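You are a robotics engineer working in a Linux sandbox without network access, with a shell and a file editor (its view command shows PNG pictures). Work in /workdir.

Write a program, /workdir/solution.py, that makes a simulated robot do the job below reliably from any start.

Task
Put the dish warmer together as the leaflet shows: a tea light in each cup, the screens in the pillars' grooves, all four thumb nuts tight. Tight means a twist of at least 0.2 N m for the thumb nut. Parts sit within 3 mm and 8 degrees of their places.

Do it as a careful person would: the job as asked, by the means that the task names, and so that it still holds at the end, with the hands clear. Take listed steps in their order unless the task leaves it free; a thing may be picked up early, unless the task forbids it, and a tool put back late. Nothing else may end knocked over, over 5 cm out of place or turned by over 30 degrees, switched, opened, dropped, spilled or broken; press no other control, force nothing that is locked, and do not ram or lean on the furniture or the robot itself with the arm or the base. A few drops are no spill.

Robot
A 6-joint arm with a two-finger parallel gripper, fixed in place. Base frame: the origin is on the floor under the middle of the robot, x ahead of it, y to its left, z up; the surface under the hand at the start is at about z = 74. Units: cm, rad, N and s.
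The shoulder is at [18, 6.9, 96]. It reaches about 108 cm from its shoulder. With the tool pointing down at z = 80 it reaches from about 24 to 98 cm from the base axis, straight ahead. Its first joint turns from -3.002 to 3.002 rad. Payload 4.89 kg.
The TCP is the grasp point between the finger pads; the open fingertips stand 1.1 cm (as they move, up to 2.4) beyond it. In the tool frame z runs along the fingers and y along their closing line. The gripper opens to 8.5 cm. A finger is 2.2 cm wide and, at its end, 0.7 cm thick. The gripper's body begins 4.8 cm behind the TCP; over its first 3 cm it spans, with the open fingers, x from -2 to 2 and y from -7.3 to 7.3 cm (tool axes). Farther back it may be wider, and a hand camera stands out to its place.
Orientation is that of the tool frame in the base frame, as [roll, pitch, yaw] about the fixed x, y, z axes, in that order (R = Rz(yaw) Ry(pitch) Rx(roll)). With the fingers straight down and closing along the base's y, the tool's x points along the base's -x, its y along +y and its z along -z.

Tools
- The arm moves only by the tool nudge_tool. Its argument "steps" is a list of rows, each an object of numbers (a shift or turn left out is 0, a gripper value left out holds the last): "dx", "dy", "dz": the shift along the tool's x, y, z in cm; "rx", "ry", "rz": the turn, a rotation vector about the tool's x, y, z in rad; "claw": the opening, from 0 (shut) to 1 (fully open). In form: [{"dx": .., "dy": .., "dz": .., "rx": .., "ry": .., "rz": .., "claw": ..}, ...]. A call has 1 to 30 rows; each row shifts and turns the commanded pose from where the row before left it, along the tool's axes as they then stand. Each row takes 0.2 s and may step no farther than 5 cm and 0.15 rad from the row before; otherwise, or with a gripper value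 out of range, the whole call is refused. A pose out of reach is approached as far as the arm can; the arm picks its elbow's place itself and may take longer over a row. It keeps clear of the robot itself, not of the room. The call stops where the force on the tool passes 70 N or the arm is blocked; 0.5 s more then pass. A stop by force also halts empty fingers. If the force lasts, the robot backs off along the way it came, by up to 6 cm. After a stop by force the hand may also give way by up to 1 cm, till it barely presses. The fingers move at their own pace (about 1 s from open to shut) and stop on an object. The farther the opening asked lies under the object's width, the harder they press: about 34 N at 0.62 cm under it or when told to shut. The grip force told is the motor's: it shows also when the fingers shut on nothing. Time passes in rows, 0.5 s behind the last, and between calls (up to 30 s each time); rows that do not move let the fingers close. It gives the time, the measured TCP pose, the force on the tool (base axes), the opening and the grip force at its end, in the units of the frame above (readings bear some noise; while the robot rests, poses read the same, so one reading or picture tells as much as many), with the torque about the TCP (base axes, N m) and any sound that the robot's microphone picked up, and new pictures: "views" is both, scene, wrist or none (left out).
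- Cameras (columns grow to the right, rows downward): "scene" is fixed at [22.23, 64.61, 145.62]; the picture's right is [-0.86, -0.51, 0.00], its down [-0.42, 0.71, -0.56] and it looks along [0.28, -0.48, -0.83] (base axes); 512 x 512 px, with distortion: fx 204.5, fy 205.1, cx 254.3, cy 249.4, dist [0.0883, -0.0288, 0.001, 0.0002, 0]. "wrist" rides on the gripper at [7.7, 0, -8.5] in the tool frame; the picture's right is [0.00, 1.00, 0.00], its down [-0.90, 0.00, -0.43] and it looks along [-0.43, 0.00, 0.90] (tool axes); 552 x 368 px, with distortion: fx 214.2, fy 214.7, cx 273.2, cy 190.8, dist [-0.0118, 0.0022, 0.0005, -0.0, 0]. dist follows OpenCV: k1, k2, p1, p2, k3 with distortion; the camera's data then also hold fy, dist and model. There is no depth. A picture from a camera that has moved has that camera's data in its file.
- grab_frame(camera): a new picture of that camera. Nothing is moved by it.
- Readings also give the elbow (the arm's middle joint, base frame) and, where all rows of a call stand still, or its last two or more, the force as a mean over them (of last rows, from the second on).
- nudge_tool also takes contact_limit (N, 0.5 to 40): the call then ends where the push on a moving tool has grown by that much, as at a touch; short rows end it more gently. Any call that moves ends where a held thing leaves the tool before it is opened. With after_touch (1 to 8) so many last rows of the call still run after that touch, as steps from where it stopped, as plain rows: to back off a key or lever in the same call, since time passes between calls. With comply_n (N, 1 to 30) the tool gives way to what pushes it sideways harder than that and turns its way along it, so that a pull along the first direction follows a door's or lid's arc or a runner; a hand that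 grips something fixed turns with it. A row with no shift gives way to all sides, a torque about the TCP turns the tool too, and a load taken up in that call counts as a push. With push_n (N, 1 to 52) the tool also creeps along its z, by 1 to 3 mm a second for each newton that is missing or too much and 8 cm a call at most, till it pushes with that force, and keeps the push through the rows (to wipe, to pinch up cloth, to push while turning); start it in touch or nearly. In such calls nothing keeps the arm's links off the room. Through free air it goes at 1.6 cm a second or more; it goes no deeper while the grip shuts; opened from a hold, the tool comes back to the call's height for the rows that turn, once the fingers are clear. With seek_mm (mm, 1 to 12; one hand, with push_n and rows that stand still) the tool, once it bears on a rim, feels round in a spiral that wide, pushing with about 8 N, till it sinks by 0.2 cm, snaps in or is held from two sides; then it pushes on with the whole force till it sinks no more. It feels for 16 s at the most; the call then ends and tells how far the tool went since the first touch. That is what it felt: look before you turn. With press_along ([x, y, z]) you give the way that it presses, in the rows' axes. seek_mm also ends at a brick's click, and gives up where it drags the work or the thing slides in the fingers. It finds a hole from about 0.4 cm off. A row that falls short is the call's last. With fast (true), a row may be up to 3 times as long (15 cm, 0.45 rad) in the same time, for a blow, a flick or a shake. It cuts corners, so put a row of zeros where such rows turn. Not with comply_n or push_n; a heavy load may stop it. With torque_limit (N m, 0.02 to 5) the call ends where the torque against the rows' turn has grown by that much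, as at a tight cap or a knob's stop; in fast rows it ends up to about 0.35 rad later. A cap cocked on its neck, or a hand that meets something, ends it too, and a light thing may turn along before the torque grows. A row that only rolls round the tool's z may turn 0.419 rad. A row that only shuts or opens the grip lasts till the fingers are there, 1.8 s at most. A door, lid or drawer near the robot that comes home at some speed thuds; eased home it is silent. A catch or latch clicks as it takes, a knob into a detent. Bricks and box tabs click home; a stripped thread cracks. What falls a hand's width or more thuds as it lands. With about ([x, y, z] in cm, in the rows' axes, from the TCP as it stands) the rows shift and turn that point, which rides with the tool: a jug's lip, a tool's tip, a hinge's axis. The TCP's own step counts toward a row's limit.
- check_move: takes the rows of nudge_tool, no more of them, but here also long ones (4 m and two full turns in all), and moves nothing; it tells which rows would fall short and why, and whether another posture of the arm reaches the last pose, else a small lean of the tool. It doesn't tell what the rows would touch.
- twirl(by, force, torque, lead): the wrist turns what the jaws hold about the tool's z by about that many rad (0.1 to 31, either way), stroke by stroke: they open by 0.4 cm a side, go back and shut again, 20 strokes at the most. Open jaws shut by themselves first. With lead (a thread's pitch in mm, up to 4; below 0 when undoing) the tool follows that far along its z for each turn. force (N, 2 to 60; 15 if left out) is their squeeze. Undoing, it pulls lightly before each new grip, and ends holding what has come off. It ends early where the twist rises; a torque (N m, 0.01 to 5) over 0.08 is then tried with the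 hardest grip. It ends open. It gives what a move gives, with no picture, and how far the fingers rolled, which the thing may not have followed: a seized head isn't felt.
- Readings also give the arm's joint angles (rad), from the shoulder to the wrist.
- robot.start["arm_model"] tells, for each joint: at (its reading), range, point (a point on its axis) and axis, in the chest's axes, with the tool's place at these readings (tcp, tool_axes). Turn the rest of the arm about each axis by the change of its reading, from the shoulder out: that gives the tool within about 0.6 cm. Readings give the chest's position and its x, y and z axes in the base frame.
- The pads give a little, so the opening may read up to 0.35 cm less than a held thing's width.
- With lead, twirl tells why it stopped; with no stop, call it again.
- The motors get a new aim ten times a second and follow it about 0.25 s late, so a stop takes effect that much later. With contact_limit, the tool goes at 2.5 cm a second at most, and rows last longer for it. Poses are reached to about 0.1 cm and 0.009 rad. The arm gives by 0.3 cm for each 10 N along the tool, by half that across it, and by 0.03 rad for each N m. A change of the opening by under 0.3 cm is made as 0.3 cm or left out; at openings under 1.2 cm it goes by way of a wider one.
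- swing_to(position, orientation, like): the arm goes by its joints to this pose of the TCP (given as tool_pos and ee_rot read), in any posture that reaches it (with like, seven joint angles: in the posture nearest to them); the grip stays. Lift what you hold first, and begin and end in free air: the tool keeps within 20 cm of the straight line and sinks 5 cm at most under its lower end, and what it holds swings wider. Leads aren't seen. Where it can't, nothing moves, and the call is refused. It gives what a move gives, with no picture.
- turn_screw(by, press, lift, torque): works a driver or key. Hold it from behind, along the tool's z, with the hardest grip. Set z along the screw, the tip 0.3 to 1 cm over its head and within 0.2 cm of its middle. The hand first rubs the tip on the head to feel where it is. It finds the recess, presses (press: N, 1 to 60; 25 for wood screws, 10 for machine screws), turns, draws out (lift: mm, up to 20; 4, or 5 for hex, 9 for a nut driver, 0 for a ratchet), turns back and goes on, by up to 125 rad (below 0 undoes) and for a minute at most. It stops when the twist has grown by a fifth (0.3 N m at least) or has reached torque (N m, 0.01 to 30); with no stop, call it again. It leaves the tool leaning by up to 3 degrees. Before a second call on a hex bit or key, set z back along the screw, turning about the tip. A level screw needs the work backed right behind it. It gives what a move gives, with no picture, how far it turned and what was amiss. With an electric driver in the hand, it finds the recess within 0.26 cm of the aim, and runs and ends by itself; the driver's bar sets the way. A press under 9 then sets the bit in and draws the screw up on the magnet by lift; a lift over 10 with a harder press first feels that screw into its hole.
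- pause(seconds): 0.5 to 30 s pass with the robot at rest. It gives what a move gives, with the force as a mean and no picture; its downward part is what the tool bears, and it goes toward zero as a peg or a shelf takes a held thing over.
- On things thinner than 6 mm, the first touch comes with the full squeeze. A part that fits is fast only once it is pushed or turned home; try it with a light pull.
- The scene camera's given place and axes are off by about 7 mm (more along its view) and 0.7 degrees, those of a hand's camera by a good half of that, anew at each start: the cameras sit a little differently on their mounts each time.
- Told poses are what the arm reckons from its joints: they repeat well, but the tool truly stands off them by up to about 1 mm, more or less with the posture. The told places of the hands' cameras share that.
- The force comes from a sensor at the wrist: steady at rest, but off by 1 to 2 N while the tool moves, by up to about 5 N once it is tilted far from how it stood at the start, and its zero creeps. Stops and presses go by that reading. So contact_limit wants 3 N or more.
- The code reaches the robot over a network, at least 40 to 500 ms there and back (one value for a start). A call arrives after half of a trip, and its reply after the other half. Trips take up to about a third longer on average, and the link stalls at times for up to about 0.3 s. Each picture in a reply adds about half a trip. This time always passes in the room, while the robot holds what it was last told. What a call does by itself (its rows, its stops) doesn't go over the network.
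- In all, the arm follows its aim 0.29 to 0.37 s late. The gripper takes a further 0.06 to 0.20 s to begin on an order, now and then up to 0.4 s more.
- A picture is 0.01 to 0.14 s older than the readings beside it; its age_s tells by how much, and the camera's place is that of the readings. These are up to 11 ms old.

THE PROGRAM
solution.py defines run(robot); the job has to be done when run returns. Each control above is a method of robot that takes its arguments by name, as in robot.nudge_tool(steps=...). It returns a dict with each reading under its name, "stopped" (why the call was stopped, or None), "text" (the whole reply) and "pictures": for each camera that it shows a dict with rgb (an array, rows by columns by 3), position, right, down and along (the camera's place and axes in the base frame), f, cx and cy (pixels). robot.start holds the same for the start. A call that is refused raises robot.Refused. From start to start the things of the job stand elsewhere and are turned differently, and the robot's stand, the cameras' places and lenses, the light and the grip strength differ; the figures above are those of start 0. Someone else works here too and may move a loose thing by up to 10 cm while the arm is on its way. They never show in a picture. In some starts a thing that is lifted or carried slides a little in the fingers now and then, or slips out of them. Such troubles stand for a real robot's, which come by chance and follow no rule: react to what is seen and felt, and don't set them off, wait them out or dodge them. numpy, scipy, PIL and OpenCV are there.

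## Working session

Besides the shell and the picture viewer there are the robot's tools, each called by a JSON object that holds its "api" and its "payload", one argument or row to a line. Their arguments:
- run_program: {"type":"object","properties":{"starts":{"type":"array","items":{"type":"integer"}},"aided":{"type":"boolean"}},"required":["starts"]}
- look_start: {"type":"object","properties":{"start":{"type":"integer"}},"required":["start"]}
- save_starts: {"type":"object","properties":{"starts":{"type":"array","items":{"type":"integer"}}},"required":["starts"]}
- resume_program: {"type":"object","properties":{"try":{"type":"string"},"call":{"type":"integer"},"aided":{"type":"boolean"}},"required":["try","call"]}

Start 0 reads:
clock: 0.0
tool_pos: [37.65, -28.2, 102.77]
ee_rot: [-3.138, 0.002, -3.14]
contact_force: [0.0, 0.0, 0.0]
ft_torque: [0.0, 0.0, 0.0]
gripper_width: 8.51
grasp_force: 0.1
joint angles: [-1.049, -0.178, 0.0, 2.03, 1.857, 1.571, -1.051]
elbow: [2.9, 6.9, 137.78]
chest position: [-0.01, -0.0, 96.01]
chest axes: [[1.0, 0.0, 0.0], [0.0, 1.0, 0.0], [0.0, 0.0, 1.0]]
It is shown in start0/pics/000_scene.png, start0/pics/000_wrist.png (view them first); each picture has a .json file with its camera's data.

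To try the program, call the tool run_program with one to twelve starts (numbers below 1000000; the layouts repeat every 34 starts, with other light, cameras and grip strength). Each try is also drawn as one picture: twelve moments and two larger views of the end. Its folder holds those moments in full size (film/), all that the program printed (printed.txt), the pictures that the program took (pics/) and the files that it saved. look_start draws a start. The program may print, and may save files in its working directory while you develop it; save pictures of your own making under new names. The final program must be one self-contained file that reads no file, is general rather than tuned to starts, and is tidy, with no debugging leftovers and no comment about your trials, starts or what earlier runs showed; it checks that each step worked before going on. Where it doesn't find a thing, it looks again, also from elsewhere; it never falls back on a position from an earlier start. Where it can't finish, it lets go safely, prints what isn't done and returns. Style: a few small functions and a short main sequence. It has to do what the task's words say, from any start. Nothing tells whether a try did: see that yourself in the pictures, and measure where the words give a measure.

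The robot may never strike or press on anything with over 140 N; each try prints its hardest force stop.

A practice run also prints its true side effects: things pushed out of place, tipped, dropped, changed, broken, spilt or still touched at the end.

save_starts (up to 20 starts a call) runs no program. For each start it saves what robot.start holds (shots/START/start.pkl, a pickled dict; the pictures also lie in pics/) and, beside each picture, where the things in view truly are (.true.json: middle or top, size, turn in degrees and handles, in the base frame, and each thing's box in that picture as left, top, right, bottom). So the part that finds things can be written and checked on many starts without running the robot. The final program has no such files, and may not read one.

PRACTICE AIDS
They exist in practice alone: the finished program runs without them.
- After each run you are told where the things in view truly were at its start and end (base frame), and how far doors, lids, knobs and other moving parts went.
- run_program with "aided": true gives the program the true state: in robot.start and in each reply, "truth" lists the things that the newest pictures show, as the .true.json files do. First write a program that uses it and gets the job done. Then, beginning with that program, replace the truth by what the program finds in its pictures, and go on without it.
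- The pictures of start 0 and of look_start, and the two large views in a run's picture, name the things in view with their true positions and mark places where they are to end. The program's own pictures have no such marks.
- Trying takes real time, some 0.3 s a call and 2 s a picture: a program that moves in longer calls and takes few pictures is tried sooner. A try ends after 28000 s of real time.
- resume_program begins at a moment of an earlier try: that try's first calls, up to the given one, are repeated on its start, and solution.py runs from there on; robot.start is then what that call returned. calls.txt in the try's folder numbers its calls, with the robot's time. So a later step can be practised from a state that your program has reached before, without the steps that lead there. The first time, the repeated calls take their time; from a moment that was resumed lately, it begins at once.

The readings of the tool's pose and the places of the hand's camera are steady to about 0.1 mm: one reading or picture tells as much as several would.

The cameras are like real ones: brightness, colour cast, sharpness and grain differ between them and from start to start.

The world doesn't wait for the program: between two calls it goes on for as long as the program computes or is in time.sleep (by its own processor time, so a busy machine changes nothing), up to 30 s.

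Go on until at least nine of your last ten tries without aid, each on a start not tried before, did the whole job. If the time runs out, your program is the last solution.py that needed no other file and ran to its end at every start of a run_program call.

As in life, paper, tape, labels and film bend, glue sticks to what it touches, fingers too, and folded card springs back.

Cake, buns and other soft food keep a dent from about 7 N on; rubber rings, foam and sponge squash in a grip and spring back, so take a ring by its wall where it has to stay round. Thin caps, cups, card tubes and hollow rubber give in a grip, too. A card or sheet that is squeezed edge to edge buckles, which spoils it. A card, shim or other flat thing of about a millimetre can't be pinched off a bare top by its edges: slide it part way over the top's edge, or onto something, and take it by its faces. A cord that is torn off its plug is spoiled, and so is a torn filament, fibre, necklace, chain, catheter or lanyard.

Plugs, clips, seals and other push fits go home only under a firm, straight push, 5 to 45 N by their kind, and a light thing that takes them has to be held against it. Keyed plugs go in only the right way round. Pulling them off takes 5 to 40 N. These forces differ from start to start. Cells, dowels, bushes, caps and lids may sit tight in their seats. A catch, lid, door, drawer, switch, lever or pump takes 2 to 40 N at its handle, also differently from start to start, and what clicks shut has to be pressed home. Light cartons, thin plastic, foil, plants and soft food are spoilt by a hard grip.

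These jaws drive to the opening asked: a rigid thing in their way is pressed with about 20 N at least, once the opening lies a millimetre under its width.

```bash
cd /workdir && ls -laR . | head -50 && cat start0/pics/*.json && nproc && free -g && python3 -c "import cv2, numpy, scipy, sys; print(cv2.__version__, numpy.__version__, scipy.__version__, sys.version)"
```

```text
.:
total 16
drwxr-xr-x  4 agent agent 4096 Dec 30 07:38 .
drwxr-xr-x 22 root  root  4096 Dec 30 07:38 ..
drwxr-xr-x  2 agent agent 4096 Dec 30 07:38 pics
drwxr-xr-x  3 agent agent 4096 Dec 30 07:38 start0

./pics:
total 8
drwxr-xr-x 2 agent agent 4096 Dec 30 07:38 .
drwxr-xr-x 4 agent agent 4096 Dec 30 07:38 ..

./start0:
total 12
drwxr-xr-x 3 agent agent 4096 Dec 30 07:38 .
drwxr-xr-x 4 agent agent 4096 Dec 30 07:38 ..
drwxr-xr-x 2 agent agent 4096 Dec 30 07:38 pics

./start0/pics:
total 636
drwxr-xr-x 2 agent agent   4096 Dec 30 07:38 .
drwxr-xr-x 3 agent agent   4096 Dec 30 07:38 ..
-rw-r--r-- 1 agent agent    273 Jan  1  1970 000_scene.json
-rw-r--r-- 1 agent agent 395681 Jan  1  1970 000_scene.png
-rw-r--r-- 1 agent agent    270 Jan  1  1970 000_wrist.json
-rw-r--r-- 1 agent agent 233695 Jan  1  1970 000_wrist.png
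{"position": [22.23, 64.61, 145.62], "right": [-0.8595, -0.5112, 0.0], "down": [-0.4244, 0.7135, -0.5575], "along": [0.285, -0.4791, -0.8302], "f": 204.5, "cx": 254.3, "cy": 249.4, "fy": 205.1, "dist": [0.0883, -0.0288, 0.001, 0.0002, 0], "model": "radial", "age_s": 0.102}{"position": [29.95, -28.15, 111.25], "right": [-0.0017, 1.0, -0.0033], "down": [0.9015, 0.003, 0.433], "along": [0.4329, -0.0022, -0.9015], "f": 214.2, "cx": 273.2, "cy": 190.8, "fy": 214.7, "dist": [-0.0118, 0.0022, 0.0005, -0.0, 0], "model": "radial", "age_s": 0.023}2
               total        used        free      shared  buff/cache   available
Mem:               3           0           3           0           0           3
Swap:              0           0           0
4.12.0 2.3.5 1.16.1 3.13.15 (main, Aug  5 2026, 12:25:43) [GCC 15.3.0]
```

View /workdir/start0/pics/000_scene.png

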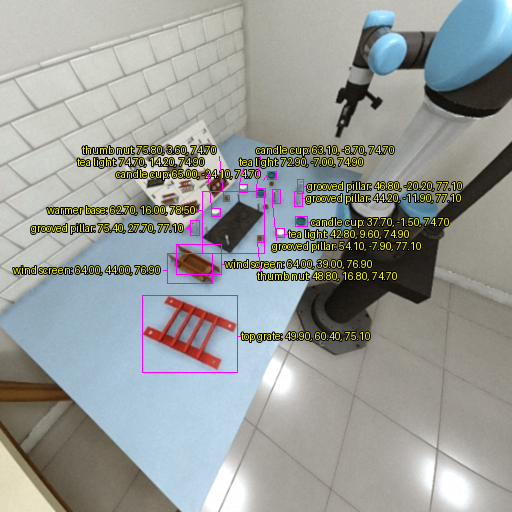

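View /workdir/start0/pics/000_wrist.png

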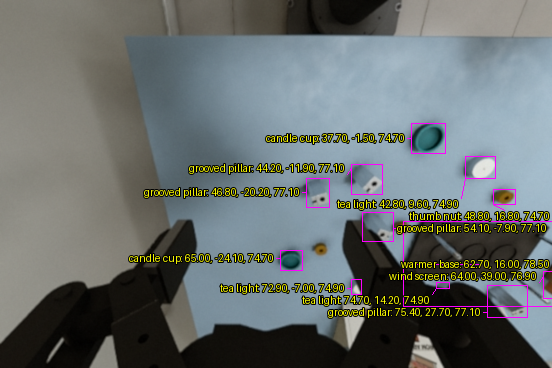

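{"api": "save_starts", "payload": {
  "starts": [0,1,2,3,4,5,6,7,8,9,10,11,12,13,14,15,16,17,18,19]
}}

```text
shots/0: start.pkl, pics/000_scene.true.json, pics/000_wrist.true.json
shots/1: start.pkl, pics/000_scene.true.json, pics/000_wrist.true.json
shots/2: start.pkl, pics/000_scene.true.json, pics/000_wrist.true.json
shots/3: start.pkl, pics/000_scene.true.json, pics/000_wrist.true.json
shots/4: start.pkl, pics/000_scene.true.json, pics/000_wrist.true.json
shots/5: start.pkl, pics/000_scene.true.json, pics/000_wrist.true.json
shots/6: start.pkl, pics/000_scene.true.json, pics/000_wrist.true.json
shots/7: start.pkl, pics/000_scene.true.json, pics/000_wrist.true.json
shots/8: start.pkl, pics/000_scene.true.json, pics/000_wrist.true.json
shots/9: start.pkl, pics/000_scene.true.json, pics/000_wrist.true.json
shots/10: start.pkl, pics/000_scene.true.json, pics/000_wrist.true.json
shots/11: start.pkl, pics/000_scene.true.json, pics/000_wrist.true.json
shots/12: start.pkl, pics/000_scene.true.json, pics/000_wrist.true.json
shots/13: start.pkl, pics/000_scene.true.json, pics/000_wrist.true.json
shots/14: start.pkl, pics/000_scene.true.json, pics/000_wrist.true.json
shots/15: start.pkl, pics/000_scene.true.json, pics/000_wrist.true.json
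shots/16: start.pkl, pics/000_scene.true.json, pics/000_wrist.true.json
shots/17: start.pkl, pics/000_scene.true.json, pics/000_wrist.true.json
shots/18: start.pkl, pics/000_scene.true.json, pics/000_wrist.true.json
shots/19: start.pkl, pics/000_scene.true.json, pics/000_wrist.true.json
```

{"api": "look_start", "payload": {
  "start": 1
}}

```text
clock: 0.0
tool_pos: [61.99, -13.36, 110.41]
ee_rot: [-3.141, 0.0, 3.142]
contact_force: [0.0, 0.0, 0.0]
ft_torque: [0.0, 0.0, 0.0]
gripper_width: 8.5
grasp_force: 0.1
joint angles: [-0.469, 0.164, 0.0, 1.492, 1.656, 1.571, -0.469]
elbow: [12.49, -2.51, 137.88]
chest position: [0.02, 0.0, 96.01]
chest axes: [[1.0, 0.0004, 0.0], [-0.0004, 1.0, 0.0], [0.0, 0.0, 1.0]]
pictures: runs/002_start1/pics/000_scene.png, runs/002_start1/pics/000_wrist.png
```

```bash
cd /workdir && ls -R shots/0 runs && cat shots/0/pics/000_scene.true.json && echo && cat shots/0/pics/000_wrist.true.json && python3 -c "
import pickle
s=pickle.load(open('shots/0/start.pkl','rb'))
for k,v in s.items():
    if k!='pictures': print(k,':',v)
for k,v in s['pictures'].items():
    print(k,{a:(b if a!='rgb' else b.shape) for a,b in v.items()})
"
```

```text
runs:
002_start1

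runs/002_start1:
pics

runs/002_start1/pics:
000_scene.json
000_scene.png
000_wrist.json
000_wrist.png

shots/0:
pics
start.pkl

shots/0/pics:
000_scene.json
000_scene.png
000_scene.true.json
000_wrist.json
000_wrist.png
000_wrist.true.json
{"time_s": 0.0, "things": [{"name": "warmer base", "centre": [62.7, 16.0, 78.5], "size": [27.0, 15.0, 9.1], "yaw": -92.0, "tilt": 0, "foot_top_z": [74.0, 83.1], "box": [202, 191, 264, 253]}, {"name": "candle cup", "centre": [65.0, -24.1, 74.7], "size": [4.8, 4.8, 1.5], "yaw": 19.0, "tilt": 0, "foot_top_z": [74.0, 75.5], "box": [267, 171, 276, 179]}, {"name": "tea light", "centre": [42.8, 9.6, 74.9], "size": [3.8, 3.8, 1.8], "yaw": -47.0, "tilt": 0, "foot_top_z": [74.0, 75.8], "box": [276, 228, 284, 237]}, {"name": "candle cup", "centre": [37.7, -1.5, 74.7], "size": [4.8, 4.8, 1.5], "yaw": -35.0, "tilt": 0, "foot_top_z": [74.0, 75.5], "box": [295, 216, 307, 226]}, {"name": "tea light", "centre": [72.9, -7.0, 74.9], "size": [3.8, 3.8, 1.8], "yaw": 76.0, "tilt": 0, "foot_top_z": [74.0, 75.8], "box": [239, 184, 247, 192]}, {"name": "candle cup", "centre": [63.1, -8.7, 74.7], "size": [4.8, 4.8, 1.5], "yaw": -75.0, "tilt": 0, "foot_top_z": [74.0, 75.5], "box": [256, 188, 265, 197]}, {"name": "tea light", "centre": [74.7, 14.2, 74.9], "size": [3.8, 3.8, 1.8], "yaw": -11.0, "tilt": 0, "foot_top_z": [74.0, 75.8], "box": [211, 208, 220, 216]}, {"name": "grooved pillar", "centre": [75.4, 27.7, 77.1], "size": [2.7, 2.0, 6.2], "yaw": -52.0, "tilt": 0, "foot_top_z": [74.0, 80.2], "box": [190, 220, 199, 235]}, {"name": "grooved pillar", "centre": [44.2, -11.9, 77.1], "size": [2.7, 2.0, 6.2], "yaw": -35.0, "tilt": 0, "foot_top_z": [74.0, 80.2], "box": [294, 191, 302, 206]}, {"name": "grooved pillar", "centre": [46.8, -20.2, 77.1], "size": [2.7, 2.0,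 6.2], "yaw": -70.0, "tilt": 0, "foot_top_z": [74.0, 80.2], "box": [297, 179, 303, 193]}, {"name": "grooved pillar", "centre": [54.1, -7.9, 77.1], "size": [2.7, 2.0, 6.2], "yaw": 73.0, "tilt": 0, "foot_top_z": [74.0, 80.2], "box": [272, 189, 280, 203]}, {"name": "wind screen", "centre": [64.0, 44.0, 76.9], "size": [20.8, 0.3, 4.6], "yaw": 0.0, "tilt": 0, "foot_top_z": [74.6, 79.2], "box": [167, 253, 212, 283]}, {"name": "wind screen", "centre": [64.0, 39.0, 76.9], "size": [20.8, 0.3, 4.6], "yaw": 0.0, "tilt": 0, "foot_top_z": [74.6, 79.2], "box": [176, 244, 221, 274]}, {"name": "top grate", "centre": [49.9, 60.4, 75.1], "size": [27.0, 13.8, 2.3], "yaw": 9.0, "tilt": 0, "foot_top_z": [74.0, 76.3], "box": [142, 295, 237, 372]}, {"name": "thumb nut", "centre": [48.8, 16.8, 74.7], "size": [2.7, 2.7, 1.5], "yaw": 85.0, "tilt": 0, "foot_top_z": [74.0, 75.5], "box": [257, 235, 263, 242]}, {"name": "thumb nut", "centre": [75.8, 3.6, 74.7], "size": [2.7, 2.7, 1.5], "yaw": 165.0, "tilt": 0, "foot_top_z": [74.0, 75.5], "box": [223, 195, 229, 201]}]}
{"time_s": 0.0, "things": [{"name": "warmer base", "centre": [62.7, 16.0, 78.5], "size": [27.0, 15.0, 9.1], "yaw": -92.0, "tilt": 0, "foot_top_z": [74.0, 83.1], "box": [403, 221, 557, 306]}, {"name": "candle cup", "centre": [65.0, -24.1, 74.7], "size": [4.8, 4.8, 1.5], "yaw": 19.0, "tilt": 0, "foot_top_z": [74.0, 75.5], "box": [280, 250, 302, 270]}, {"name": "tea light", "centre": [42.8, 9.6, 74.9], "size": [3.8, 3.8, 1.8], "yaw": -47.0, "tilt": 0, "foot_top_z": [74.0, 75.8], "box": [465, 156, 495, 178]}, {"name": "candle cup", "centre": [37.7, -1.5, 74.7], "size": [4.8, 4.8, 1.5], "yaw": -35.0, "tilt": 0, "foot_top_z": [74.0, 75.5], "box": [411, 123, 445, 153]}, {"name": "tea light", "centre": [72.9, -7.0, 74.9], "size": [3.8, 3.8, 1.8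], "yaw": 76.0, "tilt": 0, "foot_top_z": [74.0, 75.8], "box": [351, 279, 361, 294]}, {"name": "candle cup", "centre": [63.1, -8.7, 74.7], "size": [4.8, 4.8, 1.5], "yaw": -75.0, "tilt": 0, "foot_top_z": [74.0, 75.5]}, {"name": "tea light", "centre": [74.7, 14.2, 74.9], "size": [3.8, 3.8, 1.8], "yaw": -11.0, "tilt": 0, "foot_top_z": [74.0, 75.8], "box": [436, 282, 449, 288]}, {"name": "grooved pillar", "centre": [75.4, 27.7, 77.1], "size": [2.7, 2.0, 6.2], "yaw": -52.0, "tilt": 0, "foot_top_z": [74.0, 80.2], "box": [487, 285, 527, 317]}, {"name": "grooved pillar", "centre": [44.2, -11.9, 77.1], "size": [2.7, 2.0, 6.2], "yaw": -35.0, "tilt": 0, "foot_top_z": [74.0, 80.2], "box": [351, 164, 382, 194]}, {"name": "grooved pillar", "centre": [46.8, -20.2, 77.1], "size": [2.7, 2.0, 6.2], "yaw": -70.0, "tilt": 0, "foot_top_z": [74.0, 80.2], "box": [306, 178, 329, 207]}, {"name": "grooved pillar", "centre": [54.1, -7.9, 77.1], "size": [2.7, 2.0, 6.2], "yaw": 73.0, "tilt": 0, "foot_top_z": [74.0, 80.2], "box": [362, 212, 393, 241]}, {"name": "wind screen", "centre": [64.0, 44.0, 76.9], "size": [20.8, 0.3, 4.6], "yaw": 0.0, "tilt": 0, "foot_top_z": [74.6, 79.2]}, {"name": "wind screen", "centre": [64.0, 39.0, 76.9], "size": [20.8, 0.3, 4.6], "yaw": 0.0, "tilt": 0, "foot_top_z": [74.6, 79.2], "box": [543, 271, 557, 298]}, {"name": "top grate", "centre": [49.9, 60.4, 75.1], "size": [27.0, 13.8, 2.3], "yaw": 9.0, "tilt": 0, "foot_top_z": [74.0, 76.3]}, {"name": "thumb nut", "centre": [48.8, 16.8, 74.7], "size": [2.7, 2.7, 1.5], "yaw": 85.0, "tilt": 0, "foot_top_z": [74.0, 75.5], "box": [493, 189, 515, 204]}, {"name": "thumb nut", "centre": [75.8, 3.6, 74.7], "size": [2.7, 2.7, 1.5], "yaw": 165.0, "tilt": 0, "foot_top_z": [74.0, 75.5]}]}stopped : None
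text : clock: 0.0
tool_pos: [37.65, -28.2, 102.77]
ee_rot: [-3.138, 0.002, -3.14]
contact_force: [0.0, 0.0, 0.0]
ft_torque: [0.0, 0.0, 0.0]
gripper_width: 8.51
grasp_force: 0.1
joint angles: [-1.049, -0.178, 0.0, 2.03, 1.857, 1.571, -1.051]
elbow: [2.9, 6.9, 137.78]
chest position: [-0.01, -0.0, 96.01]
chest axes: [[1.0, 0.0, 0.0], [0.0, 1.0, 0.0], [0.0, 0.0, 1.0]]
clock : 0.0
tool_pos : [37.65, -28.2, 102.77]
ee_rot : [-3.138, 0.002, -3.14]
contact_force : [0.0, 0.0, 0.0]
ft_torque : [0.0, 0.0, 0.0]
gripper_width : 8.51
grasp_force : 0.1
joint angles : [-1.049, -0.178, 0.0, 2.03, 1.857, 1.571, -1.051]
elbow : [2.9, 6.9, 137.78]
chest position : [-0.01, -0.0, 96.01]
chest axes : [[1.0, 0.0, 0.0], [0.0, 1.0, 0.0], [0.0, 0.0, 1.0]]
arm_model : {'at': [-1.04912, -0.17802, 0.0, 2.03034, 1.85651, 1.57149, -1.05121], 'range': [[-2.96706, 2.96706], [-1.65806, 1.95477], [0.0, 0.0], [0.03491, 2.86234], [-1.15192, 4.76475], [-2.96706, 2.96706], [-3.05433, 3.05433]], 'point': [[6.0, 0.0, 0.0], [17.96, 6.88, 0.0], [17.96, 6.88, 0.0], [2.86, 6.88, 41.83], [21.62, -25.77, 30.94], [32.63, -19.44, 30.94], [37.63, -28.15, 20.98]], 'axis': [[0.0, 0.0, 1.0], [0.867, 0.4983, 0.0], [0.0, 0.0, 0.0], [0.867, 0.4983, 0.0], [-0.867, -0.4983, 0.0], [-0.4983, 0.867, -0.0041], [0.0015, -0.0039, -1.0]], 'slides': [False, False, False, False, False, False, False], 'tcp': [37.65, -28.21, 6.77], 'tool_axes': [[-1.0, -0.0021, -0.0015], [-0.0021, 1.0, -0.0039], [0.0015, -0.0039, -1.0]]}
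scene {'position': array([ 22.23,  64.61, 145.62]), 'right': array([-0.8595, -0.5112,  0.    ]), 'down': array([-0.4244,  0.7135, -0.5575]), 'along': array([ 0.285 , -0.4791, -0.8302]), 'f': 204.5, 'cx': 254.3, 'cy': 249.4, 'fy': 205.1, 'dist': array([ 0.0883, -0.0288,  0.001 ,  0.0002,  0.    ]), 'model': 'radial', 'age_s': 0.102, 'rgb': (512, 512, 3)}
wrist {'position': array([ 29.95, -28.15, 111.25]), 'right': array([-0.0017,  1.    , -0.0033]), 'down': array([0.9015, 0.003 , 0.433 ]), 'along': array([ 0.4329, -0.0022, -0.9015]), 'f': 214.2, 'cx': 273.2, 'cy': 190.8, 'fy': 214.7, 'dist': array([-0.0118,  0.0022,  0.0005, -0.    ,  0.    ]), 'model': 'radial', 'age_s': 0.023, 'rgb': (368, 552, 3)}
```

View /workdir/runs/002_start1/pics/000_scene.png

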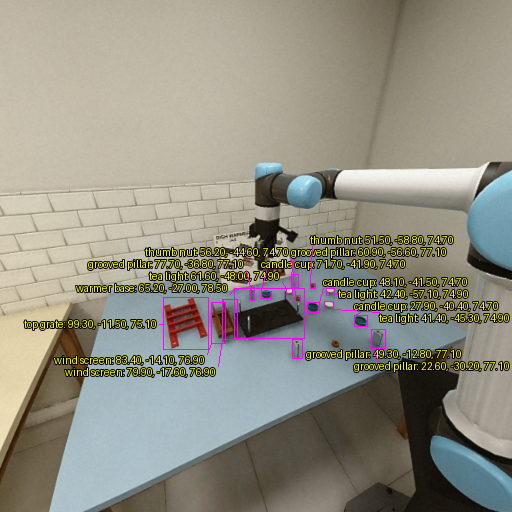

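View /workdir/runs/002_start1/pics/000_wrist.png

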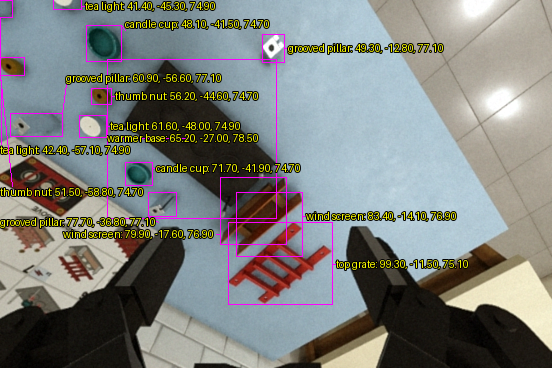

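{"api": "save_starts", "payload": {
  "starts": [20,21,22,23,24,25,26,27,28,29,30,31,32,33]
}}

```text
shots/20: start.pkl, pics/000_scene.true.json, pics/000_wrist.true.json
shots/21: start.pkl, pics/000_scene.true.json, pics/000_wrist.true.json
shots/22: start.pkl, pics/000_scene.true.json, pics/000_wrist.true.json
shots/23: start.pkl, pics/000_scene.true.json, pics/000_wrist.true.json
shots/24: start.pkl, pics/000_scene.true.json, pics/000_wrist.true.json
shots/25: start.pkl, pics/000_scene.true.json, pics/000_wrist.true.json
shots/26: start.pkl, pics/000_scene.true.json, pics/000_wrist.true.json
shots/27: start.pkl, pics/000_scene.true.json, pics/000_wrist.true.json
shots/28: start.pkl, pics/000_scene.true.json, pics/000_wrist.true.json
shots/29: start.pkl, pics/000_scene.true.json, pics/000_wrist.true.json
shots/30: start.pkl, pics/000_scene.true.json, pics/000_wrist.true.json
shots/31: start.pkl, pics/000_scene.true.json, pics/000_wrist.true.json
shots/32: start.pkl, pics/000_scene.true.json, pics/000_wrist.true.json
shots/33: start.pkl, pics/000_scene.true.json, pics/000_wrist.true.json
```

```bash
cd /workdir && mkdir -p dev/out && cat > dev/sheet.py <<'E'
import pickle,cv2,numpy as np,json
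for cam,n,cols in (('scene',12,4),('wrist',12,3)):
  for b in range(0,34,n):
    ims=[]
    for i in range(b,b+n):
        if i<34:
            s=pickle.load(open(f'shots/{i}/start.pkl','rb'))
            im=s['pictures'][cam]['rgb'][:,:,::-1].copy()
            if cam=='scene' and im.shape[:2]!=(512,512): print(i,im.shape); im=cv2.resize(im,(512,512))
            if cam=='wrist' and im.shape[:2]!=(368,552): print(i,im.shape); im=cv2.resize(im,(552,368))
            cv2.putText(im,str(i),(5,25),0,0.8,(0,0,255),2)
        else: im=np.zeros_like(ims[0])
        ims.append(im)
    cv2.imwrite(f'dev/out/{cam}_{b}.jpg',np.vstack([np.hstack(ims[r:r+cols]) for r in range(0,n,cols)]),[1,92])
E
python3 dev/sheet.py; python3 - <<'E'
import pickle,json,numpy as np
for i in range(34):
    s=pickle.load(open(f'/workdir/shots/{i}/start.pkl','rb'))
    t={}
    for c in ('scene','wrist'):
        for o in json.load(open(f'/workdir/shots/{i}/pics/000_{c}.true.json'))['things']:
            t[(o['name'],tuple(o['centre']))]=o
    from collections import Counter
    cnt=Counter(k[0] for k in t)
    g=lambda n:[(o['centre'],o['yaw']) for o in t.values() if o['name']==n]
    w=s['pictures']['wrist']
    print(i,s['tool_pos'],s['chest position'][2],'base',g('warmer base'),'grate',g('top grate'),list(cnt.values()), round(w['f']), [round(float(np.hypot(*o['centre'][:2]))) for o in t.values()].__repr__() and (min(round(float(np.hypot(*o['centre'][:2]))) for o in t.values()),max(round(float(np.hypot(*o['centre'][:2]))) for o in t.values())))
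E
```

```text
0 [37.65, -28.2, 102.77] 96.01 base [([62.7, 16.0, 78.5], -92.0)] grate [([49.9, 60.4, 75.1], 9.0)] [1, 3, 3, 4, 2, 1, 2] 214 (38, 80)
1 [61.99, -13.36, 110.41] 96.01 base [([65.2, -27.0, 78.5], -134.0)] grate [([99.3, -11.5, 75.1], 139.0)] [1, 3, 3, 4, 2, 1, 2] 214 (38, 100)
2 [51.19, -35.99, 105.05] 96.0 base [([75.7, -26.2, 78.5], -135.0)] grate [([105.5, 2.5, 75.1], 153.0)] [1, 3, 3, 4, 2, 1, 2] 214 (51, 106)
3 [55.43, -33.16, 103.86] 96.0 base [([73.7, -30.2, 78.5], 40.0)] grate [([111.3, -1.5, 75.1], 127.0)] [1, 3, 3, 4, 2, 1, 2] 214 (50, 111)
4 [26.63, -43.64, 109.78] 95.99 base [([78.9, -34.9, 78.5], 48.0)] grate [([111.6, -6.3, 75.1], -160.0)] [1, 3, 3, 4, 2, 1, 2] 214 (55, 112)
5 [57.96, -28.47, 103.89] 96.0 base [([69.7, -38.4, 78.5], -138.0)] grate [([102.8, -12.1, 75.1], 61.0)] [1, 3, 3, 4, 2, 1, 2] 214 (59, 104)
6 [50.5, -15.38, 107.91] 95.99 base [([70.6, -30.3, 78.5], -134.0)] grate [([107.7, -6.7, 75.1], 43.0)] [1, 3, 3, 4, 2, 1, 2] 214 (47, 108)
7 [38.51, -20.43, 110.64] 96.02 base [([73.6, -34.8, 78.5], -136.0)] grate [([106.1, -9.8, 75.1], 157.0)] [1, 3, 3, 4, 2, 1, 2] 214 (55, 107)
8 [41.92, -13.17, 103.72] 96.0 base [([59.4, -19.5, 78.5], 158.0)] grate [([98.2, -2.6, 75.1], -52.0)] [1, 3, 3, 4, 2, 1, 2] 214 (46, 98)
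9 [57.02, -0.71, 100.92] 96.01 base [([72.1, -36.8, 78.5], -135.0)] grate [([95.7, -0.2, 75.1], 161.0)] [1, 3, 3, 4, 1, 1, 1] 214 (53, 98)
10 [32.6, 36.15, 108.53] 96.01 base [([60.6, 25.6, 78.5], 80.0)] grate [([62.1, 70.7, 75.1], 47.0)] [1, 3, 3, 4, 2, 1, 2] 214 (38, 94)
11 [43.08, -13.41, 108.07] 96.0 base [([68.1, -28.8, 78.5], -18.0)] grate [([89.0, -2.7, 75.1], 143.0)] [1, 3, 3, 4, 2, 1, 2] 214 (45, 98)
12 [50.79, -14.5, 108.18] 96.01 base [([72.7, -23.7, 78.5], 106.0)] grate [([109.9, 0.8, 75.1], 112.0)] [1, 3, 3, 4, 2, 1, 2] 214 (57, 110)
13 [47.18, -34.35, 104.11] 95.99 base [([78.9, -29.9, 78.5], -134.0)] grate [([103.1, 7.5, 75.1], 175.0)] [1, 3, 3, 4, 2, 1, 2] 214 (50, 107)
14 [42.77, -23.48, 105.05] 96.01 base [([78.3, -19.4, 78.5], -133.0)] grate [([110.8, 9.1, 75.1], 62.0)] [1, 3, 3, 4, 2, 1, 2] 214 (49, 111)
15 [40.5, -50.41, 104.07] 96.0 base [([67.4, -27.6, 78.5], -111.0)] grate [([111.1, -10.2, 75.1], 147.0)] [1, 3, 3, 4, 2, 1, 2] 214 (50, 112)
16 [53.78, -15.25, 111.24] 96.0 base [([68.6, -26.1, 78.5], -135.0)] grate [([104.6, 3.0, 75.1], 177.0)] [1, 3, 3, 4, 2, 1, 2] 214 (49, 105)
17 [44.99, -6.12, 104.75] 96.0 base [([68.1, -13.4, 78.5], 132.0)] grate [([104.3, 10.1, 75.1], -85.0)] [1, 3, 3, 4, 2, 1, 2] 214 (41, 105)
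18 [40.64, -32.84, 107.75] 96.02 base [([79.8, -27.5, 78.5], -160.0)] grate [([111.6, -3.9, 75.1], -24.0)] [1, 3, 3, 4, 2, 1, 2] 214 (50, 112)
19 [25.17, -37.14, 108.04] 95.99 base [([78.9, -27.7, 78.5], -133.0)] grate [([112.1, 2.2, 75.1], 155.0)] [1, 3, 3, 4, 2, 1, 2] 214 (52, 112)
20 [53.34, -7.48, 101.4] 96.01 base [([63.7, -28.4, 78.5], -135.0)] grate [([95.5, -5.0, 75.1], -40.0)] [1, 3, 3, 4, 2, 1, 2] 214 (43, 96)
21 [58.82, 18.33, 101.14] 96.0 base [([84.7, 25.6, 78.5], 91.0)] grate [([74.2, 67.3, 75.1], -139.0)] [1, 3, 3, 4, 2, 1, 2] 214 (55, 110)
22 [60.6, 1.82, 102.71] 96.0 base [([61.6, 27.9, 78.5], -92.0)] grate [([61.9, 72.4, 75.1], 19.0)] [1, 3, 3, 4, 2, 1, 2] 214 (42, 95)
23 [49.69, -7.16, 106.59] 96.01 base [([68.6, -7.0, 78.5], -39.0)] grate [([110.8, 0.6, 75.1], 80.0)] [1, 3, 3, 4, 2, 1, 2] 214 (47, 111)
24 [17.05, -48.73, 101.84] 95.98 base [([76.4, -40.9, 78.5], 79.0)] grate [([105.0, -11.6, 75.1], 170.0)] [1, 3, 3, 4, 2, 1, 2] 214 (54, 106)
25 [36.73, -36.78, 104.3] 95.99 base [([65.1, -29.7, 78.5], -135.0)] grate [([96.4, -2.0, 75.1], 152.0)] [1, 3, 3, 4, 2, 1, 2] 214 (48, 96)
26 [34.46, -26.62, 101.68] 96.0 base [([72.5, -29.9, 78.5], -135.0)] grate [([105.8, -6.4, 75.1], 148.0)] [1, 3, 3, 4, 2, 1, 2] 214 (49, 106)
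27 [53.66, 16.2, 104.63] 95.99 base [([74.5, -19.8, 78.5], -28.0)] grate [([104.3, 13.1, 75.1], 151.0)] [1, 3, 3, 4, 2, 1, 2] 214 (44, 105)
28 [54.32, 13.52, 111.15] 96.0 base [([72.9, -21.8, 78.5], -136.0)] grate [([108.6, -0.6, 75.1], -95.0)] [1, 3, 3, 4, 2, 1, 2] 214 (45, 109)
29 [19.13, -53.0, 111.14] 96.01 base [([68.6, -33.2, 78.5], -135.0)] grate [([110.1, -17.5, 75.1], -58.0)] [1, 3, 3, 4, 2, 1, 2] 214 (49, 111)
30 [43.64, -8.48, 107.16] 96.01 base [([76.5, -18.3, 78.5], -141.0)] grate [([108.8, 13.0, 75.1], -105.0)] [1, 3, 3, 4, 2, 1, 2] 214 (52, 110)
31 [54.91, -11.46, 111.34] 95.98 base [([49.8, 27.2, 78.5], -1.0)] grate [([70.3, 69.0, 75.1], -161.0)] [1, 3, 3, 4, 2, 1, 2] 214 (40, 99)
32 [52.12, -30.38, 111.5] 96.0 base [([61.3, -32.8, 78.5], -134.0)] grate [([96.0, -7.3, 75.1], 148.0)] [1, 3, 3, 4, 2, 1, 2] 214 (39, 96)
33 [41.66, -17.37, 101.33] 96.01 base [([72.0, -22.9, 78.5], -130.0)] grate [([110.5, 1.9, 75.1], 6.0)] [1, 3, 3, 4, 2, 1, 2] 214 (50, 111)
```

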